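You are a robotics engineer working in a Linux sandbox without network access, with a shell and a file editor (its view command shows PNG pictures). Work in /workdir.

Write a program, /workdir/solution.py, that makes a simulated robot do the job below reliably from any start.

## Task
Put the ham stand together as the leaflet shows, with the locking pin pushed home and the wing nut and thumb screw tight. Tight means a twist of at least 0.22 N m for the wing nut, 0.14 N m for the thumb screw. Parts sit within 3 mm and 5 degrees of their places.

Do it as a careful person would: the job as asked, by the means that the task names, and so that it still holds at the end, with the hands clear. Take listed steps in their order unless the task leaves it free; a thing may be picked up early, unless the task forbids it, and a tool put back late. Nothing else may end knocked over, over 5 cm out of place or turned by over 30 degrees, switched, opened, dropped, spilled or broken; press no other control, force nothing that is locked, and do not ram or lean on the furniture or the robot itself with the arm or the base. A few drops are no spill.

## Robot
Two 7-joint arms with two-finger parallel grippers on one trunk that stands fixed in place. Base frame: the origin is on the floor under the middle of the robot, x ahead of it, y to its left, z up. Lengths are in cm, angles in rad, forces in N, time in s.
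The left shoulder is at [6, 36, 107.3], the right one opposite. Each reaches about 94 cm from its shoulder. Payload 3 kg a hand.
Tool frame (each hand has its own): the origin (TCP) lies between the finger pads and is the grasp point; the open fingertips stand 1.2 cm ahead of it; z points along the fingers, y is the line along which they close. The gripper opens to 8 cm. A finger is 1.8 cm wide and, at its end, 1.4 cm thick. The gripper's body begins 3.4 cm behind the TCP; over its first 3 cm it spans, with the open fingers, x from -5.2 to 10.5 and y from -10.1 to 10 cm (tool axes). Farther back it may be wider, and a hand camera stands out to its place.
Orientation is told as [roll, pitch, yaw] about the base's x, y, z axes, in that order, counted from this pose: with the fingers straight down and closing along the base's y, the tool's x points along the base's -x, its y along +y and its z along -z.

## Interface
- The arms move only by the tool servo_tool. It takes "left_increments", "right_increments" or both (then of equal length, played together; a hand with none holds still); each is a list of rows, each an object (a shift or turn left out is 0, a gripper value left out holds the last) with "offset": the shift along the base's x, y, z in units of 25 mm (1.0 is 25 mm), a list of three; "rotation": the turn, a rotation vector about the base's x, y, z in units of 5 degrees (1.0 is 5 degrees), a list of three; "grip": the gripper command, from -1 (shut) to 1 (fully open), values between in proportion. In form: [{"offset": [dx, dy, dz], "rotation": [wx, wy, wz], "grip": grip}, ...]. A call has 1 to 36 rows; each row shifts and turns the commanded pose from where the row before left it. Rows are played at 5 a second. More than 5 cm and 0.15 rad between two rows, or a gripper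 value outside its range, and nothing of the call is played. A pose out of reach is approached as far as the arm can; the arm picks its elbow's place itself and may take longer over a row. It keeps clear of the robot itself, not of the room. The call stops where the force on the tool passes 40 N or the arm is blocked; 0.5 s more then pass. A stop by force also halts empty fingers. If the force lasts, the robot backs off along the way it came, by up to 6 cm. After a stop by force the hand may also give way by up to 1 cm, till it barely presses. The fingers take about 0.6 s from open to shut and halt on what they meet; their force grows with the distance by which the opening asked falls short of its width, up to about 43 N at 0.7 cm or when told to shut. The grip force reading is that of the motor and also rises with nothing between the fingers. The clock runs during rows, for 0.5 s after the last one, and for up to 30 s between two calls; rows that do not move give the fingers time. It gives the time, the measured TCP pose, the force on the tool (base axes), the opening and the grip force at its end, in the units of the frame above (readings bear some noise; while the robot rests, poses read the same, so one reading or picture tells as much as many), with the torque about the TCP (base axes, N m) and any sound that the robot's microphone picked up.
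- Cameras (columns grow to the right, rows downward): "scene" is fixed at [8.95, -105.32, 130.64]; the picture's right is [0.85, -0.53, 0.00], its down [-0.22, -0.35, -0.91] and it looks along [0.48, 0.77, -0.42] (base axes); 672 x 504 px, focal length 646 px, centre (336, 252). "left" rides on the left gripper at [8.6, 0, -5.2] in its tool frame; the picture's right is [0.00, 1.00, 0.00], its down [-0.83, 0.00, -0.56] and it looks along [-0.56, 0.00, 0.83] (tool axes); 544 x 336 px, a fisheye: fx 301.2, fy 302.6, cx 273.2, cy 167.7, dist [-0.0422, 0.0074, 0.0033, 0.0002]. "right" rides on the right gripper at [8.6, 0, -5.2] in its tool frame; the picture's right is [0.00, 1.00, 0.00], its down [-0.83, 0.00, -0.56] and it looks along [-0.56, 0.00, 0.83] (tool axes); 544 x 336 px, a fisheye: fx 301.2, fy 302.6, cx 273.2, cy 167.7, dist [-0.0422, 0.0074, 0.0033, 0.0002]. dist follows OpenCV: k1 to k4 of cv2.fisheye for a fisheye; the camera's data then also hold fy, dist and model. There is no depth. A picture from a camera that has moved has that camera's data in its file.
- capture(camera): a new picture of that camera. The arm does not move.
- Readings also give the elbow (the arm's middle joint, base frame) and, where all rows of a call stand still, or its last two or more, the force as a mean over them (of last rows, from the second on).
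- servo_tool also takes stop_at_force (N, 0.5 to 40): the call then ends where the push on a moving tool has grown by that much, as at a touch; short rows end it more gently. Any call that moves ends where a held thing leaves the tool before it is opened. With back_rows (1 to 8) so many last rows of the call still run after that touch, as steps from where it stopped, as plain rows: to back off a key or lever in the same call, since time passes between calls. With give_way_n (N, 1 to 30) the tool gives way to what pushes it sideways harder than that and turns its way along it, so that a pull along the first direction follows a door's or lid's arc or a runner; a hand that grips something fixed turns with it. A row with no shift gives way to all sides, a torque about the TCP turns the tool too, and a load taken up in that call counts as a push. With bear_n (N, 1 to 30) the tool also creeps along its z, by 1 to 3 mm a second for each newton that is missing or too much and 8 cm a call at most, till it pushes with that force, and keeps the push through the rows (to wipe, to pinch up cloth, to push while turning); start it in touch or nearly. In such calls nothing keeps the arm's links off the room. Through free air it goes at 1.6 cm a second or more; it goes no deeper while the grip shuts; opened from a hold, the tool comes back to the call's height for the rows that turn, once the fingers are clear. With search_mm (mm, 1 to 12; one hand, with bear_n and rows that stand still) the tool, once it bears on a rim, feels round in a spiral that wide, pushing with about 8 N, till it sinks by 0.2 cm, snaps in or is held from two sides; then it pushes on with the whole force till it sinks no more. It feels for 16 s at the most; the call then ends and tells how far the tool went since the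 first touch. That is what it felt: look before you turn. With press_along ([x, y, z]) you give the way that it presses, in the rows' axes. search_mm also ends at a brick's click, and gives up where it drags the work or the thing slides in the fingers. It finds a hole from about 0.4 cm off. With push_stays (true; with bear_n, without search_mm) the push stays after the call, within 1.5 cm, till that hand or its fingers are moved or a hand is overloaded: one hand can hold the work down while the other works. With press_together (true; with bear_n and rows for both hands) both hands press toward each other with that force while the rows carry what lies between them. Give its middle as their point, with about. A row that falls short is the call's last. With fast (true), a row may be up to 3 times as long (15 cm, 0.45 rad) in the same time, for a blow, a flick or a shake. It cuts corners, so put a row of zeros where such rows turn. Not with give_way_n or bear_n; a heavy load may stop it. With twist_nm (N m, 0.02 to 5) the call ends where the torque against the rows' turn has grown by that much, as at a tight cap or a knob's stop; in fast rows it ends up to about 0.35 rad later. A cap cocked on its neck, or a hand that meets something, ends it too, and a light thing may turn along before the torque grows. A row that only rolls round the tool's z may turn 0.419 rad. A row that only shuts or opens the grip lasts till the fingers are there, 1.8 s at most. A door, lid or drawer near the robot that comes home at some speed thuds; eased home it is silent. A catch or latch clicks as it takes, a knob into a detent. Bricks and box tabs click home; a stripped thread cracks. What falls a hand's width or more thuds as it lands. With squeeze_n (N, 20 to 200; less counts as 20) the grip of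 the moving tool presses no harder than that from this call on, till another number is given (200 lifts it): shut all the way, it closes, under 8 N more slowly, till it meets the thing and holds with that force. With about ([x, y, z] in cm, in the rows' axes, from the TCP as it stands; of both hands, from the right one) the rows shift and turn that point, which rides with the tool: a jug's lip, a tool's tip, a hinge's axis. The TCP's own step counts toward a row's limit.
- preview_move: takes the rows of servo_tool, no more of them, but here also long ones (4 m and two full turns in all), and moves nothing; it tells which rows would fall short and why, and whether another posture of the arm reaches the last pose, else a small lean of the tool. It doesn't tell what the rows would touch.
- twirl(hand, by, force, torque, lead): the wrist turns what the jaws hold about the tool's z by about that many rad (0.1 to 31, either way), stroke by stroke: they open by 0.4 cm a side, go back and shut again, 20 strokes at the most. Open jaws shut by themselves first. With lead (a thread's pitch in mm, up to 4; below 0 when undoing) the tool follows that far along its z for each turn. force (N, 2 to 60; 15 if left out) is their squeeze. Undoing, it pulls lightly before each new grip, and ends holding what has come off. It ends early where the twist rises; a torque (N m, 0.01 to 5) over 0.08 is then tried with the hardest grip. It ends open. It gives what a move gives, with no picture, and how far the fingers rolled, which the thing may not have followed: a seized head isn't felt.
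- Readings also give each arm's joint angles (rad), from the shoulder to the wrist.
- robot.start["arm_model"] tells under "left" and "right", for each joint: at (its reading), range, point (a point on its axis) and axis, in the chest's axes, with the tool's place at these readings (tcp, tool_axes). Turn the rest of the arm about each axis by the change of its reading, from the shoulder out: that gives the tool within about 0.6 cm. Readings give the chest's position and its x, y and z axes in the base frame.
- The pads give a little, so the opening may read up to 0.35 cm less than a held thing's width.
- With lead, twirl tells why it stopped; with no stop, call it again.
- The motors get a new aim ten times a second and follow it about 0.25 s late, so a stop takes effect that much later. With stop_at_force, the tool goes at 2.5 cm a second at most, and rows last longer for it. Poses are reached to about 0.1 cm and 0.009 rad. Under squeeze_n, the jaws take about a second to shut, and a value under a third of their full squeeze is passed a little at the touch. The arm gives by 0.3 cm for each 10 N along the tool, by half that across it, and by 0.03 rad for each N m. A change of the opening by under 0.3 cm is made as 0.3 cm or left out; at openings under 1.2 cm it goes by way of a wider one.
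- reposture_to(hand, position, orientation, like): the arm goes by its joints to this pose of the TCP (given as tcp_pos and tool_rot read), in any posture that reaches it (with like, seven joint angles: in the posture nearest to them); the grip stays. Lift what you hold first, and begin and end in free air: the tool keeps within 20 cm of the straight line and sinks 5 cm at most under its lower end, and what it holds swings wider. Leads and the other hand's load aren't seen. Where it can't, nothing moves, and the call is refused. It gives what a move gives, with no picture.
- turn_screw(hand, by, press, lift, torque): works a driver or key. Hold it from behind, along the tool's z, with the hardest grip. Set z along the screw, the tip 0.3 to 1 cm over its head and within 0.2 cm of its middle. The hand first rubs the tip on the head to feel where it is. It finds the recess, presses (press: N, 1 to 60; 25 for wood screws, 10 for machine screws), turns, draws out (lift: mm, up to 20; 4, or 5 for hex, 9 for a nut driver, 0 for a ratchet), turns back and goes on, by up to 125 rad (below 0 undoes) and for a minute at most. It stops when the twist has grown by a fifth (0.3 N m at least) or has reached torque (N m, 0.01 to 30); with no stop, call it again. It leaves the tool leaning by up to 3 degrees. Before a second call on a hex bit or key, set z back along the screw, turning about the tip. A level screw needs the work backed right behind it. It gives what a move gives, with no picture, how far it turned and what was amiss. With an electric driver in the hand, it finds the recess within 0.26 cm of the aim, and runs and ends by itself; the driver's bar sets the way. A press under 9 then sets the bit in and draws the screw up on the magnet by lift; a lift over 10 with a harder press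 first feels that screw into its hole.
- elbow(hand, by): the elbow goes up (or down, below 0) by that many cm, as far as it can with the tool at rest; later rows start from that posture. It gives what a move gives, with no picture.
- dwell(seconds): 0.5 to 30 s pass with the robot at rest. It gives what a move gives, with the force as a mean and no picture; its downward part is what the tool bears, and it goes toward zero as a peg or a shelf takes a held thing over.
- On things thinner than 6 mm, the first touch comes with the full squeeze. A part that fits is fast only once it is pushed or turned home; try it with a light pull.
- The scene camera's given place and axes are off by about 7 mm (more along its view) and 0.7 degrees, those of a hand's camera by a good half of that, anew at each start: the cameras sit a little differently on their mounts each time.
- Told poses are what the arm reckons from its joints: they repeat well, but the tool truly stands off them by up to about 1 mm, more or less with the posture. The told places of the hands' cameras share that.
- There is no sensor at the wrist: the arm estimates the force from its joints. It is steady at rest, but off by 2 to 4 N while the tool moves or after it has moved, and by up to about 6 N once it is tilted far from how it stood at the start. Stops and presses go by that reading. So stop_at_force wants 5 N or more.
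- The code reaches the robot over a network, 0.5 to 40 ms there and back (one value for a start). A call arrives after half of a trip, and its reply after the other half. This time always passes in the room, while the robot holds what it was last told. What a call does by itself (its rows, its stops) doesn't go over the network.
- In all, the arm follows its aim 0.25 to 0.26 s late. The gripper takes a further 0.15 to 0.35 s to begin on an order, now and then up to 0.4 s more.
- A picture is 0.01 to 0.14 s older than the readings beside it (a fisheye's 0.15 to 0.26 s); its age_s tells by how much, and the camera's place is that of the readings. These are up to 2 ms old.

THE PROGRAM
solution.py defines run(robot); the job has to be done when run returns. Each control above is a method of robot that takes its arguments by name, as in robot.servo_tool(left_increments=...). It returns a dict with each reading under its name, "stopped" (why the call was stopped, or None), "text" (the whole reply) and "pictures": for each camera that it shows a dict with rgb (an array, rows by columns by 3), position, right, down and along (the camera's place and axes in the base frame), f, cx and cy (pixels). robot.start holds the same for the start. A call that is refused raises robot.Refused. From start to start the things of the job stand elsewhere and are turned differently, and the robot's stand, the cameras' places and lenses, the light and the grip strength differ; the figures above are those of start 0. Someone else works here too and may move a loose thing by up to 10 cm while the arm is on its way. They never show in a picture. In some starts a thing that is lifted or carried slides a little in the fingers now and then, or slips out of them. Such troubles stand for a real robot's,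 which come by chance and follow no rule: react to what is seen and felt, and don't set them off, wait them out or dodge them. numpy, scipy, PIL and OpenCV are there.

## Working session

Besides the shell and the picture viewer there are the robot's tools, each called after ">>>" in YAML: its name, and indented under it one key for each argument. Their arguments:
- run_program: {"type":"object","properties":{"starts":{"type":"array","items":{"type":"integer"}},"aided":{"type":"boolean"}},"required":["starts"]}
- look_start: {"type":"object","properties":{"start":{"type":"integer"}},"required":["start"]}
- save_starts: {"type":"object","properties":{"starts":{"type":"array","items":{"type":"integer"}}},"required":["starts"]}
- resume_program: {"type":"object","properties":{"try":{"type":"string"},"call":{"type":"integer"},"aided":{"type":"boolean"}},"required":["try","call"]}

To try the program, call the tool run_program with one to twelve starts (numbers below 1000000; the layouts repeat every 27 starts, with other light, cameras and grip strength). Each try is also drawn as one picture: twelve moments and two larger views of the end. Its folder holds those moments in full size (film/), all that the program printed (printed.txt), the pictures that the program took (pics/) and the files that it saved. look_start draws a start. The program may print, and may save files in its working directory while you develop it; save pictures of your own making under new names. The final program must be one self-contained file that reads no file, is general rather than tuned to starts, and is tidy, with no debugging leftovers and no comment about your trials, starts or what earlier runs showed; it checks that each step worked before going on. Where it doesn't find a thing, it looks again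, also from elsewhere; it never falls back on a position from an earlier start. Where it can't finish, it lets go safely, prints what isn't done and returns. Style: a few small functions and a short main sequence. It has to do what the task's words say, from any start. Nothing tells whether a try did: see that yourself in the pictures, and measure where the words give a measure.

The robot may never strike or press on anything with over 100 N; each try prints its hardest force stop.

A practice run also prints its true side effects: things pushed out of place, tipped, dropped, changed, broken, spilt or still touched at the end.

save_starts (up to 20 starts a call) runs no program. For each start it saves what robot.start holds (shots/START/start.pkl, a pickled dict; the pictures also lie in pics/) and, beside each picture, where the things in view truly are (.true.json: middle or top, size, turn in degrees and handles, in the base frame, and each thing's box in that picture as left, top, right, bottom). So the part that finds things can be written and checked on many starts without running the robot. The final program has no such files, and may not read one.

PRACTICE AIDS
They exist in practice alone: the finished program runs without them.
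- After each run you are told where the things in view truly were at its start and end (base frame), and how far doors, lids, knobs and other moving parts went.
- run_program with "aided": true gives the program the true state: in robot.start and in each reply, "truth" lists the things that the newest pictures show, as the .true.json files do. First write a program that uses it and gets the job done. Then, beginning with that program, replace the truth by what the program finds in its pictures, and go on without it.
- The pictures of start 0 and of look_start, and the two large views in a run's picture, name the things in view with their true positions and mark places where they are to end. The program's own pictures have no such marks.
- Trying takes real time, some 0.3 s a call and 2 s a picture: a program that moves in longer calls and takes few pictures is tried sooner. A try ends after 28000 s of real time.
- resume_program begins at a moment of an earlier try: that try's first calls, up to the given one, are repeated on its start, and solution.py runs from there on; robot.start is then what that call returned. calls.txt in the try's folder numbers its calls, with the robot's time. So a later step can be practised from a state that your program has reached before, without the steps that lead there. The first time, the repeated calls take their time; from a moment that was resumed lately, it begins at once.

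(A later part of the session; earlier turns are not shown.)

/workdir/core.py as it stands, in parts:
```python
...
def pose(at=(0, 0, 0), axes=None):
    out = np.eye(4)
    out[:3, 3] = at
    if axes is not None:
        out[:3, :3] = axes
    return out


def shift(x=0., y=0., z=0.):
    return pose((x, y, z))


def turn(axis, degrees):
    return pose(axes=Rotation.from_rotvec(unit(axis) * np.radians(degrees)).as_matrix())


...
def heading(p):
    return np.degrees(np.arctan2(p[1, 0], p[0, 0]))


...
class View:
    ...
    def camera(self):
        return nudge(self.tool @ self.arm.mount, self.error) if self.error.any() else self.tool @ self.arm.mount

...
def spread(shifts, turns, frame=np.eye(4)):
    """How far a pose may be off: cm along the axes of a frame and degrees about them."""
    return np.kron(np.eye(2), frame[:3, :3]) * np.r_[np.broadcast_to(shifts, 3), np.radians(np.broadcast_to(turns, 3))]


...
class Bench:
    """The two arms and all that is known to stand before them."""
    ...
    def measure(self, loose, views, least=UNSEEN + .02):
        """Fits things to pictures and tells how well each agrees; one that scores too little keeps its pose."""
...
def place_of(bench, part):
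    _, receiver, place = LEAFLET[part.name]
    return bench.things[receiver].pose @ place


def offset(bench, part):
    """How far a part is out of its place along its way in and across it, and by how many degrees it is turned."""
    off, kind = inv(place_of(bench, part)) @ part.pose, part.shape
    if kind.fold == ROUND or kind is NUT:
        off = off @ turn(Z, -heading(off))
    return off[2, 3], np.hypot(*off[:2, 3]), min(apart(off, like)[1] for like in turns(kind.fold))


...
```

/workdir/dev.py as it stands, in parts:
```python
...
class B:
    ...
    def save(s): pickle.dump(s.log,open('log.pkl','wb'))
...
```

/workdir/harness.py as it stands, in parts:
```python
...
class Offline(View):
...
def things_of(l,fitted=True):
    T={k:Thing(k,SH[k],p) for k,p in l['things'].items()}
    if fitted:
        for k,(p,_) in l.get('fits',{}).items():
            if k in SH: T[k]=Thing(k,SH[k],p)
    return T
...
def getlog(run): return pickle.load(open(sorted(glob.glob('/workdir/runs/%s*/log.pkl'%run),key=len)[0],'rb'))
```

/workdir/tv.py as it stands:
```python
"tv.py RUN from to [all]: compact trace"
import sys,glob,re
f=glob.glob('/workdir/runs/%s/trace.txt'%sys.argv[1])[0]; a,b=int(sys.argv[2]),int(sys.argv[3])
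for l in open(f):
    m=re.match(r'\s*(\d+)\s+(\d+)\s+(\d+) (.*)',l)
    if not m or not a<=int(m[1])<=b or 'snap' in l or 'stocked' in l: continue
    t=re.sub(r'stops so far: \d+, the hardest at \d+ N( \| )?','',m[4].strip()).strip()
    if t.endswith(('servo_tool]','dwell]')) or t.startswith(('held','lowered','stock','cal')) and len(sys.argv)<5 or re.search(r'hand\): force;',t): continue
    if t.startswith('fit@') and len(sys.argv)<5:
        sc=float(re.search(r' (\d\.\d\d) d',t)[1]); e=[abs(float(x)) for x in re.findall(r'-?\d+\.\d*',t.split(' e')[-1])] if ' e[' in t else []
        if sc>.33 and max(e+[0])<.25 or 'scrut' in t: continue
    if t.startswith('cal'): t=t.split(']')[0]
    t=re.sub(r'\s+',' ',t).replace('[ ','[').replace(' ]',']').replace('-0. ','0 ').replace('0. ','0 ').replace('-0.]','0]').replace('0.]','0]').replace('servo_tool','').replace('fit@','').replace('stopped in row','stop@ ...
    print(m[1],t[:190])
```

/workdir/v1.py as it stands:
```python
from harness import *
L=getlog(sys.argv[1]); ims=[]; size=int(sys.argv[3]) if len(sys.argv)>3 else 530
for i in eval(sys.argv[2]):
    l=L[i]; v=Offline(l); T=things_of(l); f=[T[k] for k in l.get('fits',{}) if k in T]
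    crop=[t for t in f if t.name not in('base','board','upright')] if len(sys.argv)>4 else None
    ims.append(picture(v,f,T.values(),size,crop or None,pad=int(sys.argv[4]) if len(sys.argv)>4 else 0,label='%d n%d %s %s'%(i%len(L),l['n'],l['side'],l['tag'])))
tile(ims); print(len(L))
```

```bash
cd /workdir; python tv.py 033_start10 740 775 | cut -c1-120 | tail -13; python tv.py 033_start12 0 1300 | awk '!/stroke/ || NR%9==0' | grep -v "torque grew" | cut -c1-160 | head -130
```

```text
741 stroke 60 of 60 idle 0.07 w1.52 [1.1, 3.0, 0.1] False
744 stroke 60 of 60 idle 0.06 w1.48 [0.3, 1.4, 2.2] False
747 stroke 60 of 60 idle 0.06 w3.84 [1.9, 1.5, 1.9] False
750 stroke 60 of 60 idle 0.06 w1.52 [1.6, 1.9, -0.4] False
753 stroke 60 of 60 idle 0.06 w1.48 [1.5, 0.3, -0.1] False
756 stroke 60 of 60 idle 0.06 w3.84 [1.9, 2.1, 0.8] False
759 stroke 60 of 60 idle 0.06 w1.52 [0.5, 0.5, 0.7] False
762 stroke 60 of 60 idle 0.06 w1.48 [2.8, 2.2, 2.9] False
765 stroke 60 of 60 idle 0.06 w3.84 [-0.4, 1.6, 1.5] False
768 stroke 60 of 60 idle 0.06 w1.52 [1.9, 1.9, 0.8] False
771 stroke 60 of 60 idle 0.06 w1.48 [2.7, 3.0, 0.3] False
774 [774 ] stop@ 5 (right hand): the held thing left the tool; 
43 close collar 0.52 [77.4 32.2 81.4]
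52 close wing nut 0.44 [79. 13.3 82.6]
61 close dish 0.45 [68.8 32.4 81.3]
68 INSTALL first block
68 pick first block left cost 8.1 w6.00 at [0 -0.7 4.09] z [0 0.26 -0.97] to [69. -2. 84.]
107 close first block 0.58 [69. -2.4 84.5]
107 pick first block right cost 1.2 w6.00 at [0 -0.6 4.1] z [0 0 -1.] to [70 -33. 83.]
137 bear right 5 [0.02 0.02 -0.03] [-0.2 0.2 -0.2] [[-2.7, -0.3, 4.8]] [1.45 0.05 0.29]
138 [138 ] the right tool went since the first touch: [-0.18, -0.02, -1.4] | stop@ 2 (right hand): it sank and bears again, or is held from two sides; 
138 bear right 6 3 [-0.18 -0.02 -1.42] [1.2 -2. 0.4] [[2.0, 0.3, 0.3]] [0.06 0.05 2.24]
142 inspected [-0.01 0.04 0.94]
142 INSTALL second block
142 pick second block left cost 6.6 w6.00 at [0 -0.68 3.28] z [0 0.71 -0.71] to [69. -12. 84.]
172 pick second block right cost 3.6 w6.00 at [0 -0.4 3.4] z [0 0 -1.] to [80 -33. 83.]
201 bear right 5 [-0.02 -0.04 -0.05] [-0.1 0.1 0] [[-0.5, -1.7, 3.6]] [1.62 0.19 0.29]
202 [202 ] the right tool went since the first touch: [-0.17, -0.11, -1.51] | stop@ 2 (right hand): it sank and bears again, or is held from two sides; 
202 bear right 6 3 [-0.15 -0.1 -1.51] [0 -0.9 -0.7] [[0.8, 0.5, 1.3]] [0.11 0.05 1.16]
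206 inspected [0.02 0.06 0.28]
206 INSTALL spike
206 pick spike right cost 4.1 w2.36 at [0.18 0 3.23] z [-0.26 0 -0.97] to [75. -33. 81.]
240 inspected [-0.11 0.04 0.46]
240 INSTALL dish
240 pick dish left cost 5.6 w7.00 at [0.1 0 1.69] z [-0.26 0 -0.97] to [69. -20 83.]
270 pick dish right cost 0.6 w7.00 at [0 0 1.7] z [0 0 -1.] to [75. -20 82.]
300 bear right 5 [0.01 0.05 -0.03] [-0.1 -0.3 -0.1] [[2.2, -1.4, 5.1]] [0.38 0.2 0.39]
311 Trouble: the dish is not in its place
311 at run:1664 work:1655 install:1640 stand_in:1402 inspect:1373
354 close dish 0.58 [74.8 -20.2 82.8]
360 INSTALL dish
360 INSTALL upright
360 pick upright left cost 13.6 w3.10 at [-1. 0 19.2] z [0 0.12 -0.99] to [69. -10 83.]
389 pick upright right cost 0.6 w3.00 at [4. 0 19.2] z [0 0 -1.] to [75. -7. 81.]
420 bear right 5 [-0.01 0 0] [0 0 0] [[0.3, 0.6, 3.0]] [0.03 0.06 0.11]
424 inspected [-0.02 0.06 0.19]
424 INSTALL pin
424 pick pin left cost 7.1 w1.96 at [0.61 0 7.15] z [-0.87 0 -0.5] to [77. -7. 85.]
429 check v86 pin 0.48 d[-0.22 -0.03 -0.03] [0.1 0.1 -0.3] e[-0.3 -0.1 0.1]
439 pick v87 pin 0.54 d[0 -0.02 -0.01] [0.3 -0.1 -0.2] e[-0.4 -0.1 0.1]
447 align v90 pin 0.47 d[0.04 -0.02 -0.01] [0.6 0.5 -0.1] e[-0.3 -0.1 0]
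452 align v92 pin 0.47 d[-0.01 0 -0.02] [0.4 -0.2 -0.1] e[-0.3 -0.1 0]
464 bear right 20 [0.07 0 0.02] [0 -0.4 0] [[-2.4, 0.5, -0.8], [-2.7, -2.0, 20.5]]
465 bear left 10 [0.55 -0.05 0.02] [0 0.2 0] [[-9.4, 1.9, 0.9], [-2.6, -2.1, 19.9]] [4.92 0.17 0.25]
466 bear left 16 [1.06 0 0.01] [0 0 0.1] [[-9.9, 2.0, 0.9], [-2.0, -1.9, 19.9]] [3.86 0.17 0.19]
467 bear left 22 [3.57 0.01 -0.04] [0.2 0.2 -0.1] [[-20.0, 5.3, 1.6], [-2.4, -2.1, 19.5]] [0.3 0.19 0.4]
468 bear left 28 [0.42 0 -0.04] [-0.1 0.2 -0.1] [[-25.1, 7.2, 2.5], [0.2, -1.4, 19.5]] [-0.12 0.21 0.63]
474 inspect v94 base 0.28 d[0 0 0] [0 0 0] e[-0.2 0 0]
478 inspected [0.03 0.11 0.86]
478 INSTALL collar
478 pick collar left cost 2.9 w2.20 at [3.05 -3.2 4.11] z [0 0.26 -0.97] to [75. -9. 101.]
512 inspected [0.11 0.07 1.11]
512 INSTALL washer
512 pick washer right cost 6.9 w2.45 at [0 0 1.05] z [0 0 -1.] to [75. -6. 102.]
532 align v103 washer 0.26 d[0 0 0] [0 0 0] e[0 0.1 -0.1]
532 align v103 washer 0.26 d[0 0 0] [0 0 0] e[0 0.1 -0.1]
535 align v104 washer 0.26 d[0 0 0] [0 0 0] e[0 0.1 0]
535 align v104 washer 0.26 d[0 0 0] [0 0 0] e[0 0.1 0]
546 inspect v105 washer 0.26 d[0 0 0] [0 0 0] e[-0.1 0.1 -0.2]
549 inspected [0.12 0.1 5.16]
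549 INSTALL wing nut
549 pick wing nut left cost 7.0 w3.94 at [0 -0.82 0.88] z [0 0.87 0.5] to [65. 7. 82.]
576 pick wing nut left cost 5.7 w3.94 at [0 0.95 1.6] z [0 -1. 0] to [75. -6. 102.]
580 check v112 wing nut 0.29 d[0.12 0.08 0] [0 0.1 -4.3] e[0.1 0 0]
586 Trouble: the jaws missed the wing nut
586 at run:1664 work:1655 install:1640 spin_on:1567 offer:1386 fetch:1341 pick:1225 take:1218 seize:1210
630 close wing nut 0.43 [65.3 5.8 82.4]
637 INSTALL wing nut
637 pick wing nut left cost 9.5 w3.92 at [-0.18 -0.9 1.65] z [0.19 0.95 -0.26] to [75. -6. 102.]
649 Trouble: the jaws missed the wing nut
649 at run:1664 work:1655 install:1640 spin_on:1567 offer:1386 fetch:1341 pick:1225 take:1218 seize:1210
695 close wing nut 0.4 [64.8 5. 82.2]
695 close wing nut 0 [91.2 58.1 80.5]
695 close wing nut 0 [91.2 55.1 81.]
696 close wing nut 0 [108.3 -24.4 81.1]
705 close wing nut 0.21 [84.3 0.7 79.5]
715 close wing nut 0.27 [60.1 -24.7 81.9]
722 Trouble: the dish is out of its place
722 at run:1664 work:1648 take_stock:1171 review:1151
765 close dish 0.59 [75. -20.2 82.9]
771 INSTALL dish
771 pick dish right cost 1.9 w7.00 at [-3. 0 1.7] z [0 0 -1.] to [75. -20 83.]
775 Trouble: the right arm has no room
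775 at run:1664 work:1655 install:1640 stand_in:1398 offer:1386 fetch:1341 pick:1225 take:1218 seize:1202 approach:966
818 close dish 0.6 [75. -20.2 82.9]
824 INSTALL dish
824 pick dish right cost 5.9 w7.00 at [0.47 0 2.12] z [-0.5 0 -0.87] to [75. -20 83.]
854 inspected [-0.16 0.06 0.62]
854 INSTALL wing nut
854 pick wing nut left cost 8.7 w3.94 at [0 -1.03 1.06] z [0 0.71 0.71] to [66. 9. 82.]
882 pick wing nut right cost 5.7 w3.94 at [0 -0.95 1.6] z [0 1. 0] to [75. -6. 102.]
901 align v194 upright 0.33 d[0 -0.01 0] [0 0 0] e[0 0.1 0.1]
905 bear right 5 [0.03 -0.07 -0.68] [0 -0.2 -0.1] [[-0.3, -0.2, 3.8]] [0.85 0.06 0.39]
909 inspected [0.91 0.03 0.28]
918 twist 4 0.1 5.42
934 stroke 60 of 60 idle 0.03 w1.50 [1.3, -0.3, 0.0] False
961 stroke 60 of 60 idle 0.02 w1.49 [2.3, 1.1, 0.0] False
988 stroke 60 of 60 idle 0.02 w1.48 [3.4, 0.7, 3.6] False
1015 stroke 60 of 60 idle 0.02 w1.50 [2.4, -1.3, -1.2] False
1030 [1030 ] stop@ 10 (right hand): the held thing left the tool; 
1032 twist 2 0.03 1.58
1037 twist 2 -0.08 3.86
1040 twist 2 -0.21 3.86
1043 twist 2 -0.1 3.84
1052 twist 2 -0.05 3.86
1055 twist 2 -0.12 3.86
1058 twist 2 -0.1 3.82
1059 [1059 ] stop@ 3 (right hand): the held thing left the tool; 
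1061 twist 2 -0.1 1.49
1064 [1064 ] stop@ 10 (right hand): the held thing left the tool; 
1066 twist 2 -0.08 1.56
1066 stroke 61 of 60 idle 0.02 w1.56 [2.4, 0.2, -0.5] False
1071 twist 2 -0.03 3.88
1074 twist 2 -0.1 3.85
1080 twist 2 0.58 1.69
1083 twist 2 0.28 1.64
1086 twist 2 0.07 1.62
1089 twist 2 -0.06 1.62
1092 twist 2 0.12 1.6
1095 twist 2 -0.04 1.61
1098 twist 2 -0.04 1.6
1101 twist 2 0.13 1.6
1104 twist 2 0.2 1.6
1107 twist 2 0.16 1.61
1110 twist 2 0.04 1.58
1113 twist 2 0.16 1.58
1116 twist 2 0.05 1.58
1119 twist 2 0.21 1.58
1122 twist 2 0.3 1.6
1125 twist 2 0.3 1.6
1128 twist 2 0.44 1.6
1131 twist 2 0.39 1.6
```

```bash
cd /workdir; OMP_NUM_THREADS=1 python v1.py 033_start0 "[113,114,115,112,88,90]" 390 40; cp /tmp/a.png /tmp/a0.png; grep -n "wing nut" runs/033_start12/trace.txt | sed -n '/ 549 /,/ 650 /p' | cut -c1-170 | grep -v scrut | head -30;  grep "washer" runs/033_start10/trace.txt | sed -n '/ 384 /,/ 400 /p' | cut -c1-170; sed -n '/^ 396/,/^ 400/p' runs/033_start10/trace.txt | cut -c1-200
```

```text
174
198: 549  998 1136 INSTALL wing nut
199: 549  998 1152   pick wing nut left cost 7.0 w3.94 at [ 0.   -0.82  0.88] z [0.   0.87 0.5 ] to [65.  7. 82.]
200: 554 1030 1177     fit@check v107 wing nut 0.41 d[ 0.05 -0.08 -0.  ] [-0.1  0.   0.5] e[-0.  -0.1  0. ]
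201: 564 1040 1187     fit@pick v108 wing nut 0.42 d[-0.03  0.02 -0.02] [-0.5 -0.2 -0.5] e[-0.1 -0.   0. ]
203: 567 1046 1194     fit@align v109 wing nut 0.48 d[0.01 0.02 0.03] [-0.3 -0.5  0.6] e[-0.  -0.   0.1]
205: 570 1048 1198     fit@align v110 wing nut 0.50 d[0.01 0.01 0.02] [-0.2 -1.   0.3] e[-0.  -0.   0.1]
207: 576 1055 1204     fit@put_down v111 wing nut 0.47 d[ 0.15 -0.1  -0.05] [-1.   1.5  1.8] e[-0.  -0.1 -0. ]
208: 576 1055 1212   pick wing nut left cost 5.7 w3.94 at [0.   0.95 1.6 ] z [ 0. -1.  0.] to [ 75.  -6. 102.]
209: 580 1072 1224     fit@check v112 wing nut 0.29 d[ 0.12  0.08 -0.  ] [ 0.   0.1 -4.3] e[ 0.1  0.  -0. ]
210: 586 1079 1228 Trouble: the jaws missed the wing nut
213: 588 1082 1230 stock ('wing nut',)
216: 630 1185 1327    close wing nut 0.43 [65.3  5.8 82.4]
219: 637 1211 1347 INSTALL wing nut
220: 637 1211 1359   pick wing nut left cost 9.5 w3.92 at [-0.18 -0.9   1.65] z [ 0.19  0.95 -0.26] to [ 75.  -6. 102.]
221: 642 1239 1377     fit@check v128 wing nut 0.44 d[ 0.11  0.04 -0.02] [-0.  -0.   0.2] e[ 0.1  0.  -0. ]
222: 649 1247 1383 Trouble: the jaws missed the wing nut
225: 651 1250 1386 stock ('wing nut',)
228: 695 1360 1486    close wing nut 0.4 [64.8  5.  82.2]
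229: 695 1360 1525    close wing nut 0 [91.2 58.1 80.5]
230: 695 1360 1525    close wing nut 0 [91.2 55.1 81. ]
231: 696 1396 1546    close wing nut 0 [108.3 -24.4  81.1]
233: 705 1415 1567    close wing nut 0.21 [84.3  0.7 79.5]
235: 715 1443 1590    close wing nut 0.27 [ 60.1 -24.7  81.9]
272: 854 1758 1847 INSTALL wing nut
273: 854 1758 1867   pick wing nut left cost 8.7 w3.94 at [ 0.   -1.03  1.06] z [0.   0.71 0.71] to [66.  9. 82.]
274: 859 1793 1885     fit@check v186 wing nut 0.60 d[-0.17 -0.14 -0.  ] [-0.   0.1  0.1] e[-0.2 -0.2  0. ]
275: 869 1803 1892     fit@pick v187 wing nut 0.46 d[-0.05  0.05 -0.13] [ 0.   3.1 -2. ] e[-0.2 -0.1 -0.1]
277: 873 1814 1904     fit@align v188 wing nut 0.46 d[ 0.05  0.01 -0.12] [-2.   3.2 -0.3] e[ 0.   0.  -0.2]
279: 876 1817 1907     fit@align v189 wing nut 0.42 d[-0.03  0.    0.06] [ 0.6 -1.7  0.4] e[ 0.   0.  -0.1]
281: 882 1823 1911     fit@put_down v190 wing nut 0.56 d[ 0.02 -0.24 -0.02] [2.9 4.3 0.4] e[-0.1 -0.  -0. ]
 384  705  843 INSTALL washer
 384  705  844   pick washer right cost 5.9 w2.45 at [0.  0.  0.8] z [ 0.  0. -1.] to [ 73.  -1. 102.]
 390  727  859     fit@check v74 washer 0.48 d[ 0.03  0.07 -0.  ] [ -0.   -0.1 -11.1] e[-0.  0.  0.]
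 399  737  867 Trouble: the washer has slipped out
 401  740  869 stock ('washer',)
 443  846  966     fit@scrutinize v87 washer 0.15 d[0.35 0.15 0.17] [-0.1 15.1 12.6] e[-1.2  0.4  3.7]
 443  846  966    close washer 0.26 [64.6 15.8 81.4]
 453  869  987     fit@scrutinize v90 washer 0.20 d[ 0.19 -0.15 -0.01] [11.3  7.2 10.3] e[ 23.8 -51.8  -2.4]
 453  869  988    close washer 0.32 [ 88.3 -35.1  80. ]
 463  898 1011     fit@scrutinize v93 washer 0.18 d[-0.03  0.07 -0.04] [-11.4  -5.9   4.4] e[ -8.  -11.8  -2.2]
 463  898 1012    close washer 0.22 [56.9  4.1 79.7]
 473  918 1027     fit@scrutinize v96 washer 0.29 d[ 0.07 -0.8  -0.2 ] [-11.1  -2.6   1. ] e[ 23.8 -27.8  -2.5]
 473  918 1028    close washer 0.3 [ 88.8 -11.8  79.9]
 483  944 1046     fit@scrutinize v99 washer 0.15 d[ 0.12 -0.08  0.1 ] [2.  5.2 0.8] e[23.8 -4.  -2.2]
 483  944 1046    close washer 0.15 [88.7 11.9 80. ]
 493  962 1061     fit@scrutinize v102 washer 0.24 d[-0.02  0.2  -0.12] [ -2.9 -15.1  -6.6] e[-5.4 38.2 -2.5]
 493  962 1062    close washer 0.24 [59.6 54.2 79.7]
 493  962 1062 Trouble: the washer is not in sight
 495  966 1064 stock ('washer',)
 537 1075 1175     fit@scrutinize v115 washer 0.17 d[-0.21 -0.19 -0.11] [1.1 2.6 2.8] e[-1.8  0.1  3.4]
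 537 1075 1176    close washer 0.54 [64.9 16.  82.1]
 592 1215 1301 INSTALL washer
 592 1215 1307   pick washer right cost 10.1 w2.45 at [0.   0.   1.05] z [ 0.  0. -1.] to [ 73.  -1. 102.]
 596 1232 1319     fit@check v133 washer 0.38 d[ 0.01  0.06 -0.  ] [-0.  -0.  -4.9] e[-0.1  0.   0. ]
 605 1242 1330     fit@pick v134 washer 0.52 d[-0.09  0.01 -0.07] [-0.2  2.  -0.5] e[-0.1 -0.  -0.1]
 608 1248 1338     fit@align v135 washer 0.57 d[-0.03  0.08 -0.06] [-0.   0.2  0.4] e[-0.1  0.2 -0.1]
 611 1250 1342     fit@align v136 washer 0.55 d[-0.02  0.03 -0.03] [0.5 0.  0.6] e[-0.2  0.2 -0.2]
 621 1260 1355     fit@inspect v137 washer 0.51 d[ 0.01 -0.01 -0.12] [0.3 0.1 2.8] e[-0.1  0.2 -0.2]
 621 1260 1355 == snap 621 washer
```

View /tmp/a0.png

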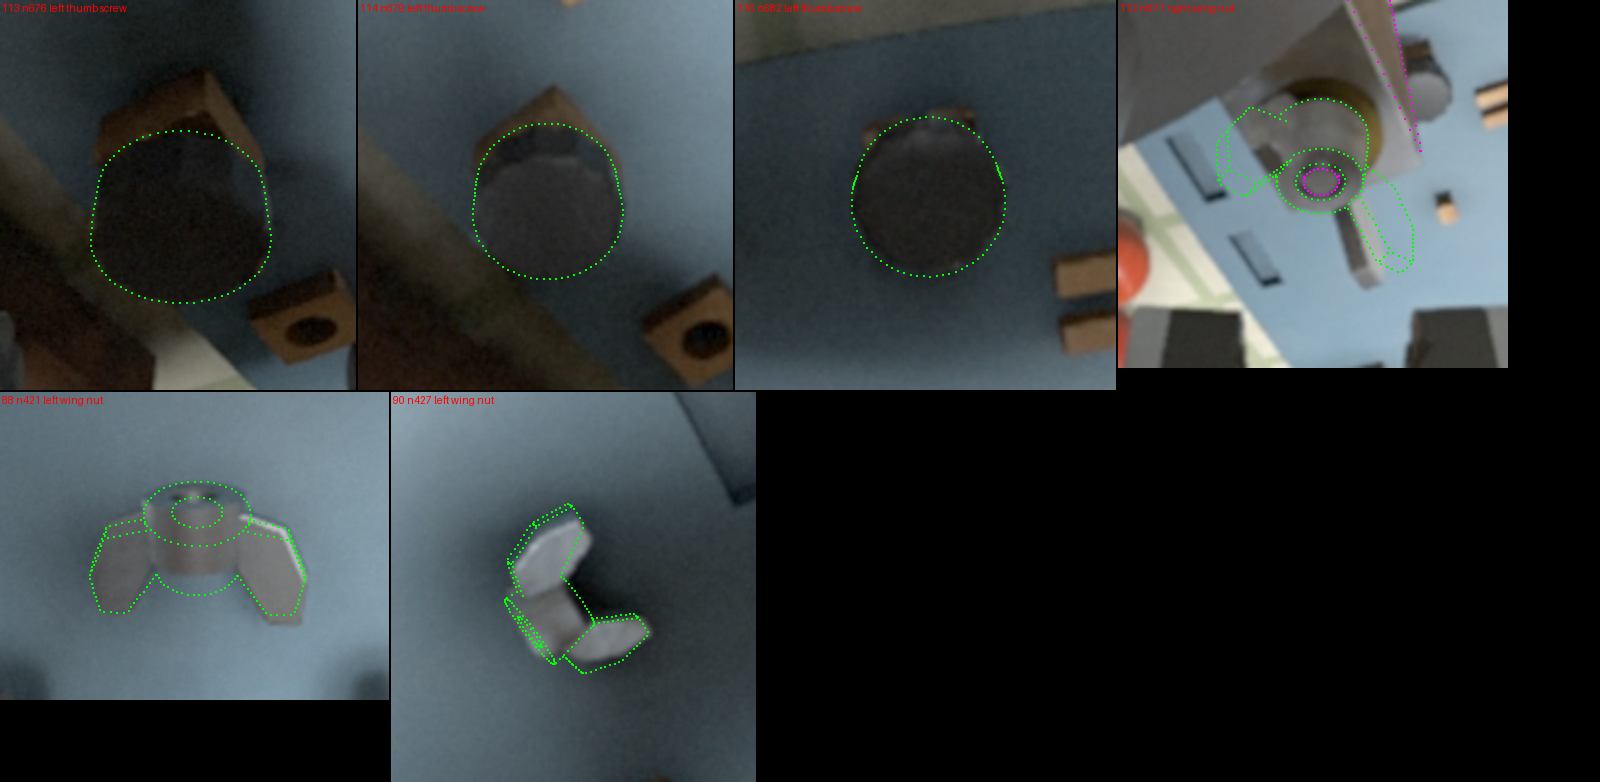

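```bash
cd /workdir; OMP_NUM_THREADS=1 python v1.py 033_start12 "[107,108,111,112,123,124,128,186]" 390 40; cp /tmp/a.png /tmp/a0.png; OMP_NUM_THREADS=1 python v1.py 033_start10 "[74,85,86,114,133,134]" 390 60; python - <<'E'
from PIL import Image
a,b=Image.open('/tmp/a0.png'),Image.open('/tmp/a.png'); W=Image.new('RGB',(1600,a.height+b.height)); W.paste(a); W.paste(b,(0,a.height)); W.save('/tmp/a.png')
E
sed -n '580,590p;645,651p' runs/033_start12/calls.txt | cut -c1-220; sed -n '392,402p' runs/033_start10/calls.txt | cut -c1-220
```

```text
217
224
580 1072.4 s capture
581 1073.7 s servo_tool
582 1074.8 s servo_tool
583 1076.1 s servo_tool
584 1076.8 s servo_tool
585 1077.5 s servo_tool
586 1079.2 s servo_tool
587 1080.4 s servo_tool
588 1082.3 s servo_tool
589 1086.3 s servo_tool
590 1089.4 s servo_tool
645 1242.5 s servo_tool
646 1243.2 s servo_tool
647 1243.9 s servo_tool
648 1244.8 s servo_tool
649 1246.7 s servo_tool
650 1248.0 s servo_tool
651 1250.0 s servo_tool
392 729.7 s servo_tool
393 731.0 s servo_tool
394 731.8 s servo_tool
395 732.5 s servo_tool
396 733.2 s servo_tool
397 733.9 s servo_tool
398 735.2 s servo_tool
399 736.9 s servo_tool
400 738.4 s servo_tool
401 740.3 s servo_tool
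402 743.4 s servo_tool
```

View /tmp/a.png

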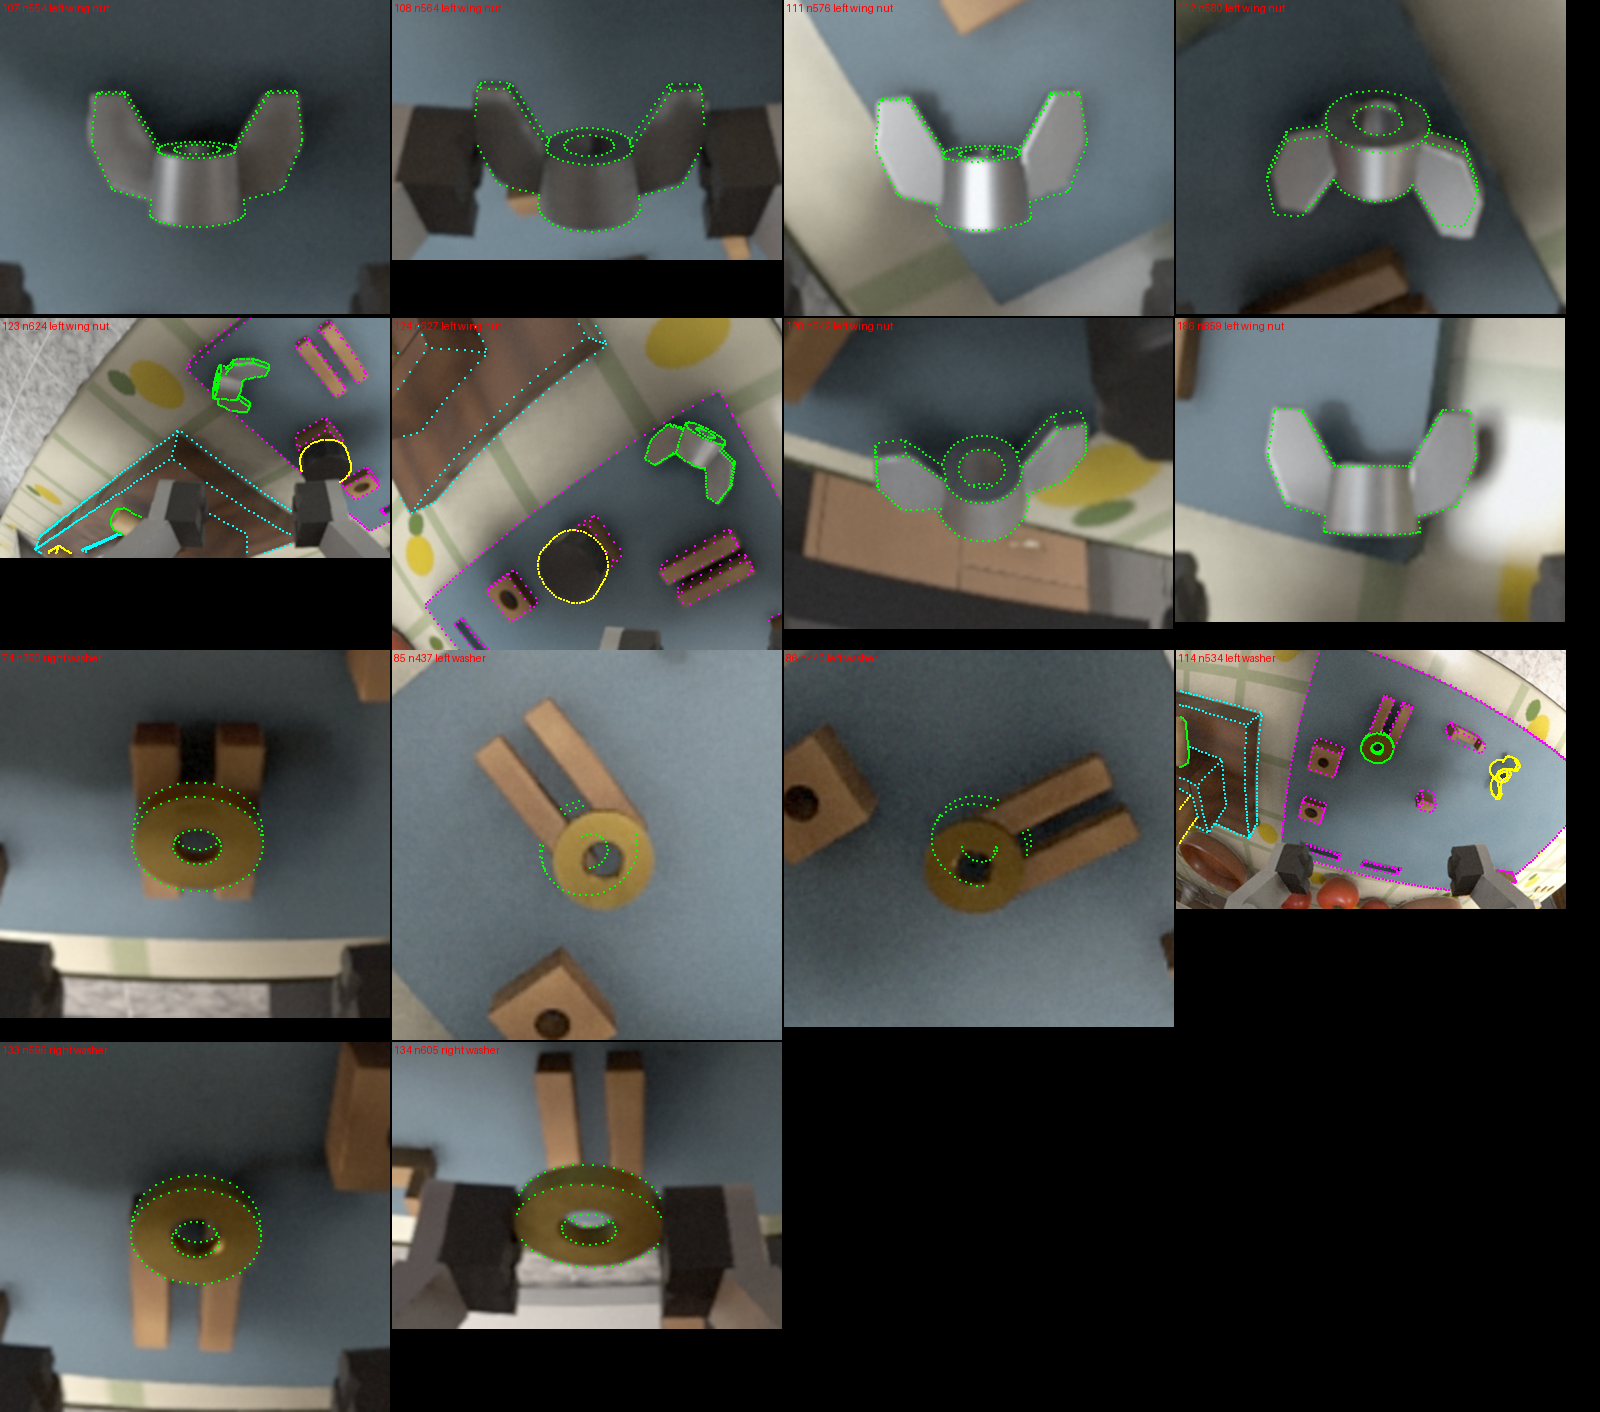

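```bash
cd /workdir; cat > x9.py <<'E'
from harness import *
for run in ('033_start0','033_start10','033_start12'):
    L=getlog(run)
    for i,l in enumerate(L):
        T=things_of(l)
        if 'wing nut' in T and 'upright' in T and T['wing nut'].pose[2,3]>100 and not l['held'] and l['tag']=='wing nut' and 'wing nut' in l.get('fits',{}):
            v=Offline(l); nut=T['wing nut']; up=T['upright']
            d=np.linalg.norm(v.camera[:3,3]-nut.middle)
            if d>22: continue
            t=[t for t in l['truth'] if 'wing' in t['name']][0]
            b=Bench.__new__(Bench); b.things=T; b.arms=[]
            place=place_of(b,nut); h=offset(b,nut)[0]; res=[]
            for yaw in range(0,180,15):
                nut.pose=place@shift(z=t['centre'][2]-1.14-place[2,3])@turn(Z,yaw)
                s=b.measure({nut:spread(.12,(1,1,6))},[v],0)[0]; res.append((round(s,2),round((heading(nut.pose)-t['yaw']+90)%180-90),(nut.middle-t['centre']).round(1)))
            res.sort(key=lambda r:-r[0]); print(run,i,'d%.0f'%d,l['side'],'was %.2f'%l['fits']['wing nut'][1],res[0],[r[:2] for r in res[1:5]],t['tilt'])
E
OMP_NUM_THREADS=1 python x9.py 2>&1 | sed 's/np.float64//g; s/array//g' | cut -c1-200
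```

```text
033_start0 110 d12 left was 0.37 ((0.55), -1, ([-0.1, -0.1,  0.1])) [((0.55), -1), ((0.54), -2), ((0.39), -23), ((0.37), -61)] 0
033_start0 112 d13 right was 0.30 ((0.51), 0, ([-0.1,  0. ,  0. ])) [((0.51), 0), ((0.3), -76), ((0.3), -65), ((0.3), -21)] 0
033_start10 142 d12 left was 0.45 ((0.62), 0, ([-0. , -0.1,  0. ])) [((0.62), 0), ((0.61), 0), ((0.45), 23), ((0.42), -18)] 0
033_start10 149 d15 left was 0.26 ((0.26), 43, ([ 0. , -0.1, -0. ])) [((0.26), 58), ((0.26), 73), ((0.26), 88), ((0.26), -77)] 0
033_start10 152 d16 right was 0.26 ((0.26), 43, ([ 0. , -0.1, -0. ])) [((0.26), 58), ((0.26), 73), ((0.26), 88), ((0.26), -77)] 0
033_start10 153 d19 right was 0.26 ((0.26), 43, ([ 0. , -0.1, -0. ])) [((0.26), 58), ((0.26), 73), ((0.26), 88), ((0.26), -77)] 0
033_start10 154 d15 right was 0.34 ((0.51), 0, ([ 0., -0.,  0.])) [((0.39), -32), ((0.38), 42), ((0.38), -55), ((0.38), -18)] 0
033_start10 155 d15 right was 0.34 ((0.49), 0, ([ 0.1,  0. , -0. ])) [((0.36), -13), ((0.34), 19), ((0.33), -24), ((0.32), 52)] 0
033_start10 156 d15 right was 0.57 ((0.57), -1, ([ 0.1, -0. , -0. ])) [((0.57), 0), ((0.57), 0), ((0.57), 0), ((0.34), 87)] 0
033_start10 157 d16 right was 0.37 ((0.58), 0, ([ 0. , -0.1, -0.1])) [((0.58), 0), ((0.4), -19), ((0.38), 41), ((0.37), 28)] 0
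033_start10 158 d15 right was 0.34 ((0.53), 0, ([ 0., -0.,  0.])) [((0.52), 0), ((0.37), -21), ((0.37), -21), ((0.35), -40)] 0
033_start10 168 d16 right was 0.26 ((0.26), 52, ([-0. , -0.1, -0. ])) [((0.26), 67), ((0.26), 82), ((0.26), -83), ((0.26), -68)] 0
033_start10 169 d19 right was 0.26 ((0.26), 52, ([-0. , -0.1, -0. ])) [((0.26), 67), ((0.26), 82), ((0.26), -83), ((0.26), -68)] 0
033_start10 170 d15 right was 0.35 ((0.55), 0, ([-0., -0., -0.])) [((0.55), 0), ((0.39), -14), ((0.38), 81), ((0.37), -82)] 0
033_start10 171 d15 right was 0.31 ((0.51), -1, ([ 0. , -0.1,  0. ])) [((0.51), -1), ((0.51), 0), ((0.35), 55), ((0.34), -12)] 0
033_start10 172 d18 right was 0.35 ((0.46), 0, ([ 0.,  0., -0.])) [((0.46), 1), ((0.46), 0), ((0.35), 28), ((0.33), -25)] 0
033_start10 173 d15 right was 0.33 ((0.54), 0, ([-0. , -0. ,  0.1])) [((0.52), 0), ((0.39), 13), ((0.36), -71), ((0.36), -39)] 0
033_start10 174 d16 right was 0.29 ((0.52), -1, ([-0., -0.,  0.])) [((0.52), 1), ((0.51), -1), ((0.51), -1), ((0.32), -53)] 0
033_start10 181 d15 left was 0.26 ((0.26), 42, ([ 0.,  0., -0.])) [((0.26), 57), ((0.26), 72), ((0.26), 87), ((0.26), -78)] 0
033_start10 184 d16 right was 0.26 ((0.26), 42, ([ 0.,  0., -0.])) [((0.26), 57), ((0.26), 72), ((0.26), 87), ((0.26), -78)] 0
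033_start10 185 d19 right was 0.26 ((0.26), 42, ([ 0.,  0., -0.])) [((0.26), 57), ((0.26), 72), ((0.26), 87), ((0.26), -78)] 0
033_start10 186 d15 right was 0.40 ((0.5), 1, ([ 0. ,  0.1, -0. ])) [((0.49), 1), ((0.4), 21), ((0.38), 40), ((0.37), 51)] 0
033_start10 187 d15 right was 0.34 ((0.57), -1, ([0. , 0.1, 0.1])) [((0.57), 0), ((0.57), 1), ((0.35), 54), ((0.35), 88)] 0
033_start10 188 d18 right was 0.32 ((0.42), 0, ([0. , 0. , 0.1])) [((0.42), 0), ((0.41), 2), ((0.32), 29), ((0.31), 29)] 0
033_start10 189 d15 right was 0.35 ((0.52), 0, ([0. , 0.1, 0. ])) [((0.52), 0), ((0.37), -49), ((0.36), 35), ((0.36), 74)] 0
033_start10 190 d16 right was 0.55 ((0.55), 2, ([-0. ,  0.1,  0.1])) [((0.54), 0), ((0.54), 2), ((0.54), 1), ((0.33), 53)] 0
033_start10 197 d16 left was 0.26 ((0.26), 43, ([ 0.,  0., -0.])) [((0.26), 58), ((0.26), 73), ((0.26), 88), ((0.26), -77)] 0
033_start10 200 d16 right was 0.26 ((0.26), 43, ([ 0.,  0., -0.])) [((0.26), 58), ((0.26), 73), ((0.26), 88), ((0.26), -77)] 0
033_start10 201 d19 right was 0.26 ((0.26), 43, ([ 0.,  0., -0.])) [((0.26), 58), ((0.26), 73), ((0.26), 88), ((0.26), -77)] 0
033_start10 202 d15 right was 0.39 ((0.52), 0, ([0., 0., 0.])) [((0.52), 0), ((0.39), -16), ((0.39), 20), ((0.38), 57)] 0
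033_start10 203 d15 right was 0.35 ((0.58), 1, ([ 0.,  0., -0.])) [((0.58), 1), ((0.58), 1), ((0.35), 54), ((0.35), 54)] 0
033_start10 204 d18 right was 0.35 ((0.47), 0, ([ 0.1,  0.1, -0. ])) [((0.46), 0), ((0.44), 1), ((0.36), 31), ((0.36), -26)] 0
033_start10 205 d16 right was 0.38 ((0.51), 1, ([0. , 0.1, 0. ])) [((0.49), 1), ((0.38), -79), ((0.38), 22), ((0.36), 38)] 0
033_start10 206 d16 right was 0.57 ((0.57), -1, ([0., 0., 0.])) [((0.57), 1), ((0.57), 1), ((0.57), 1), ((0.35), -69)] 0
033_start10 213 d16 left was 0.26 ((0.26), 49, ([-0.,  0., -0.])) [((0.26), 64), ((0.26), 79), ((0.26), -86), ((0.26), -71)] 0
033_start10 216 d16 right was 0.26 ((0.26), 49, ([-0.,  0., -0.])) [((0.26), 64), ((0.26), 79), ((0.26), -86), ((0.26), -71)] 0
033_start10 217 d19 right was 0.26 ((0.26), 49, ([-0.,  0., -0.])) [((0.26), 64), ((0.26), 79), ((0.26), -86), ((0.26), -71)] 0
033_start10 218 d15 right was 0.35 ((0.54), 1, ([-0. ,  0. , -0.1])) [((0.41), 13), ((0.4), -13), ((0.38), 47), ((0.37), -47)] 0
033_start10 219 d15 right was 0.30 ((0.53), 0, ([-0. ,  0.1,  0. ])) [((0.53), 0), ((0.52), -1), ((0.34), -15), ((0.33), -82)] 0
033_start10 220 d18 right was 0.36 ((0.45), 0, ([0. , 0.1, 0. ])) [((0.43), 1), ((0.36), 26), ((0.35), 23), ((0.32), 36)] 0
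033_start10 221 d15 right was 0.32 ((0.47), 0, ([-0. ,  0.1,  0.1])) [((0.47), 0), ((0.35), -53), ((0.35), 17), ((0.34), 48)] 0
033_start10 222 d16 right was 0.28 ((0.5), 0, ([-0. ,  0.1,  0. ])) [((0.5), 0), ((0.5), 1), ((0.34), -16), ((0.32), 62)] 0
033_start12 195 d13 right was 0.32 ((0.5), 0, ([-0. ,  0.1,  0. ])) [((0.5), 0), ((0.49), 0), ((0.37), -53), ((0.37), 22)] 0
033_start12 197 d13 right was 0.31 ((0.57), 1, ([-0. , -0.1,  0. ])) [((0.56), 1), ((0.38), 30), ((0.36), -19), ((0.36), 41)] 0
```

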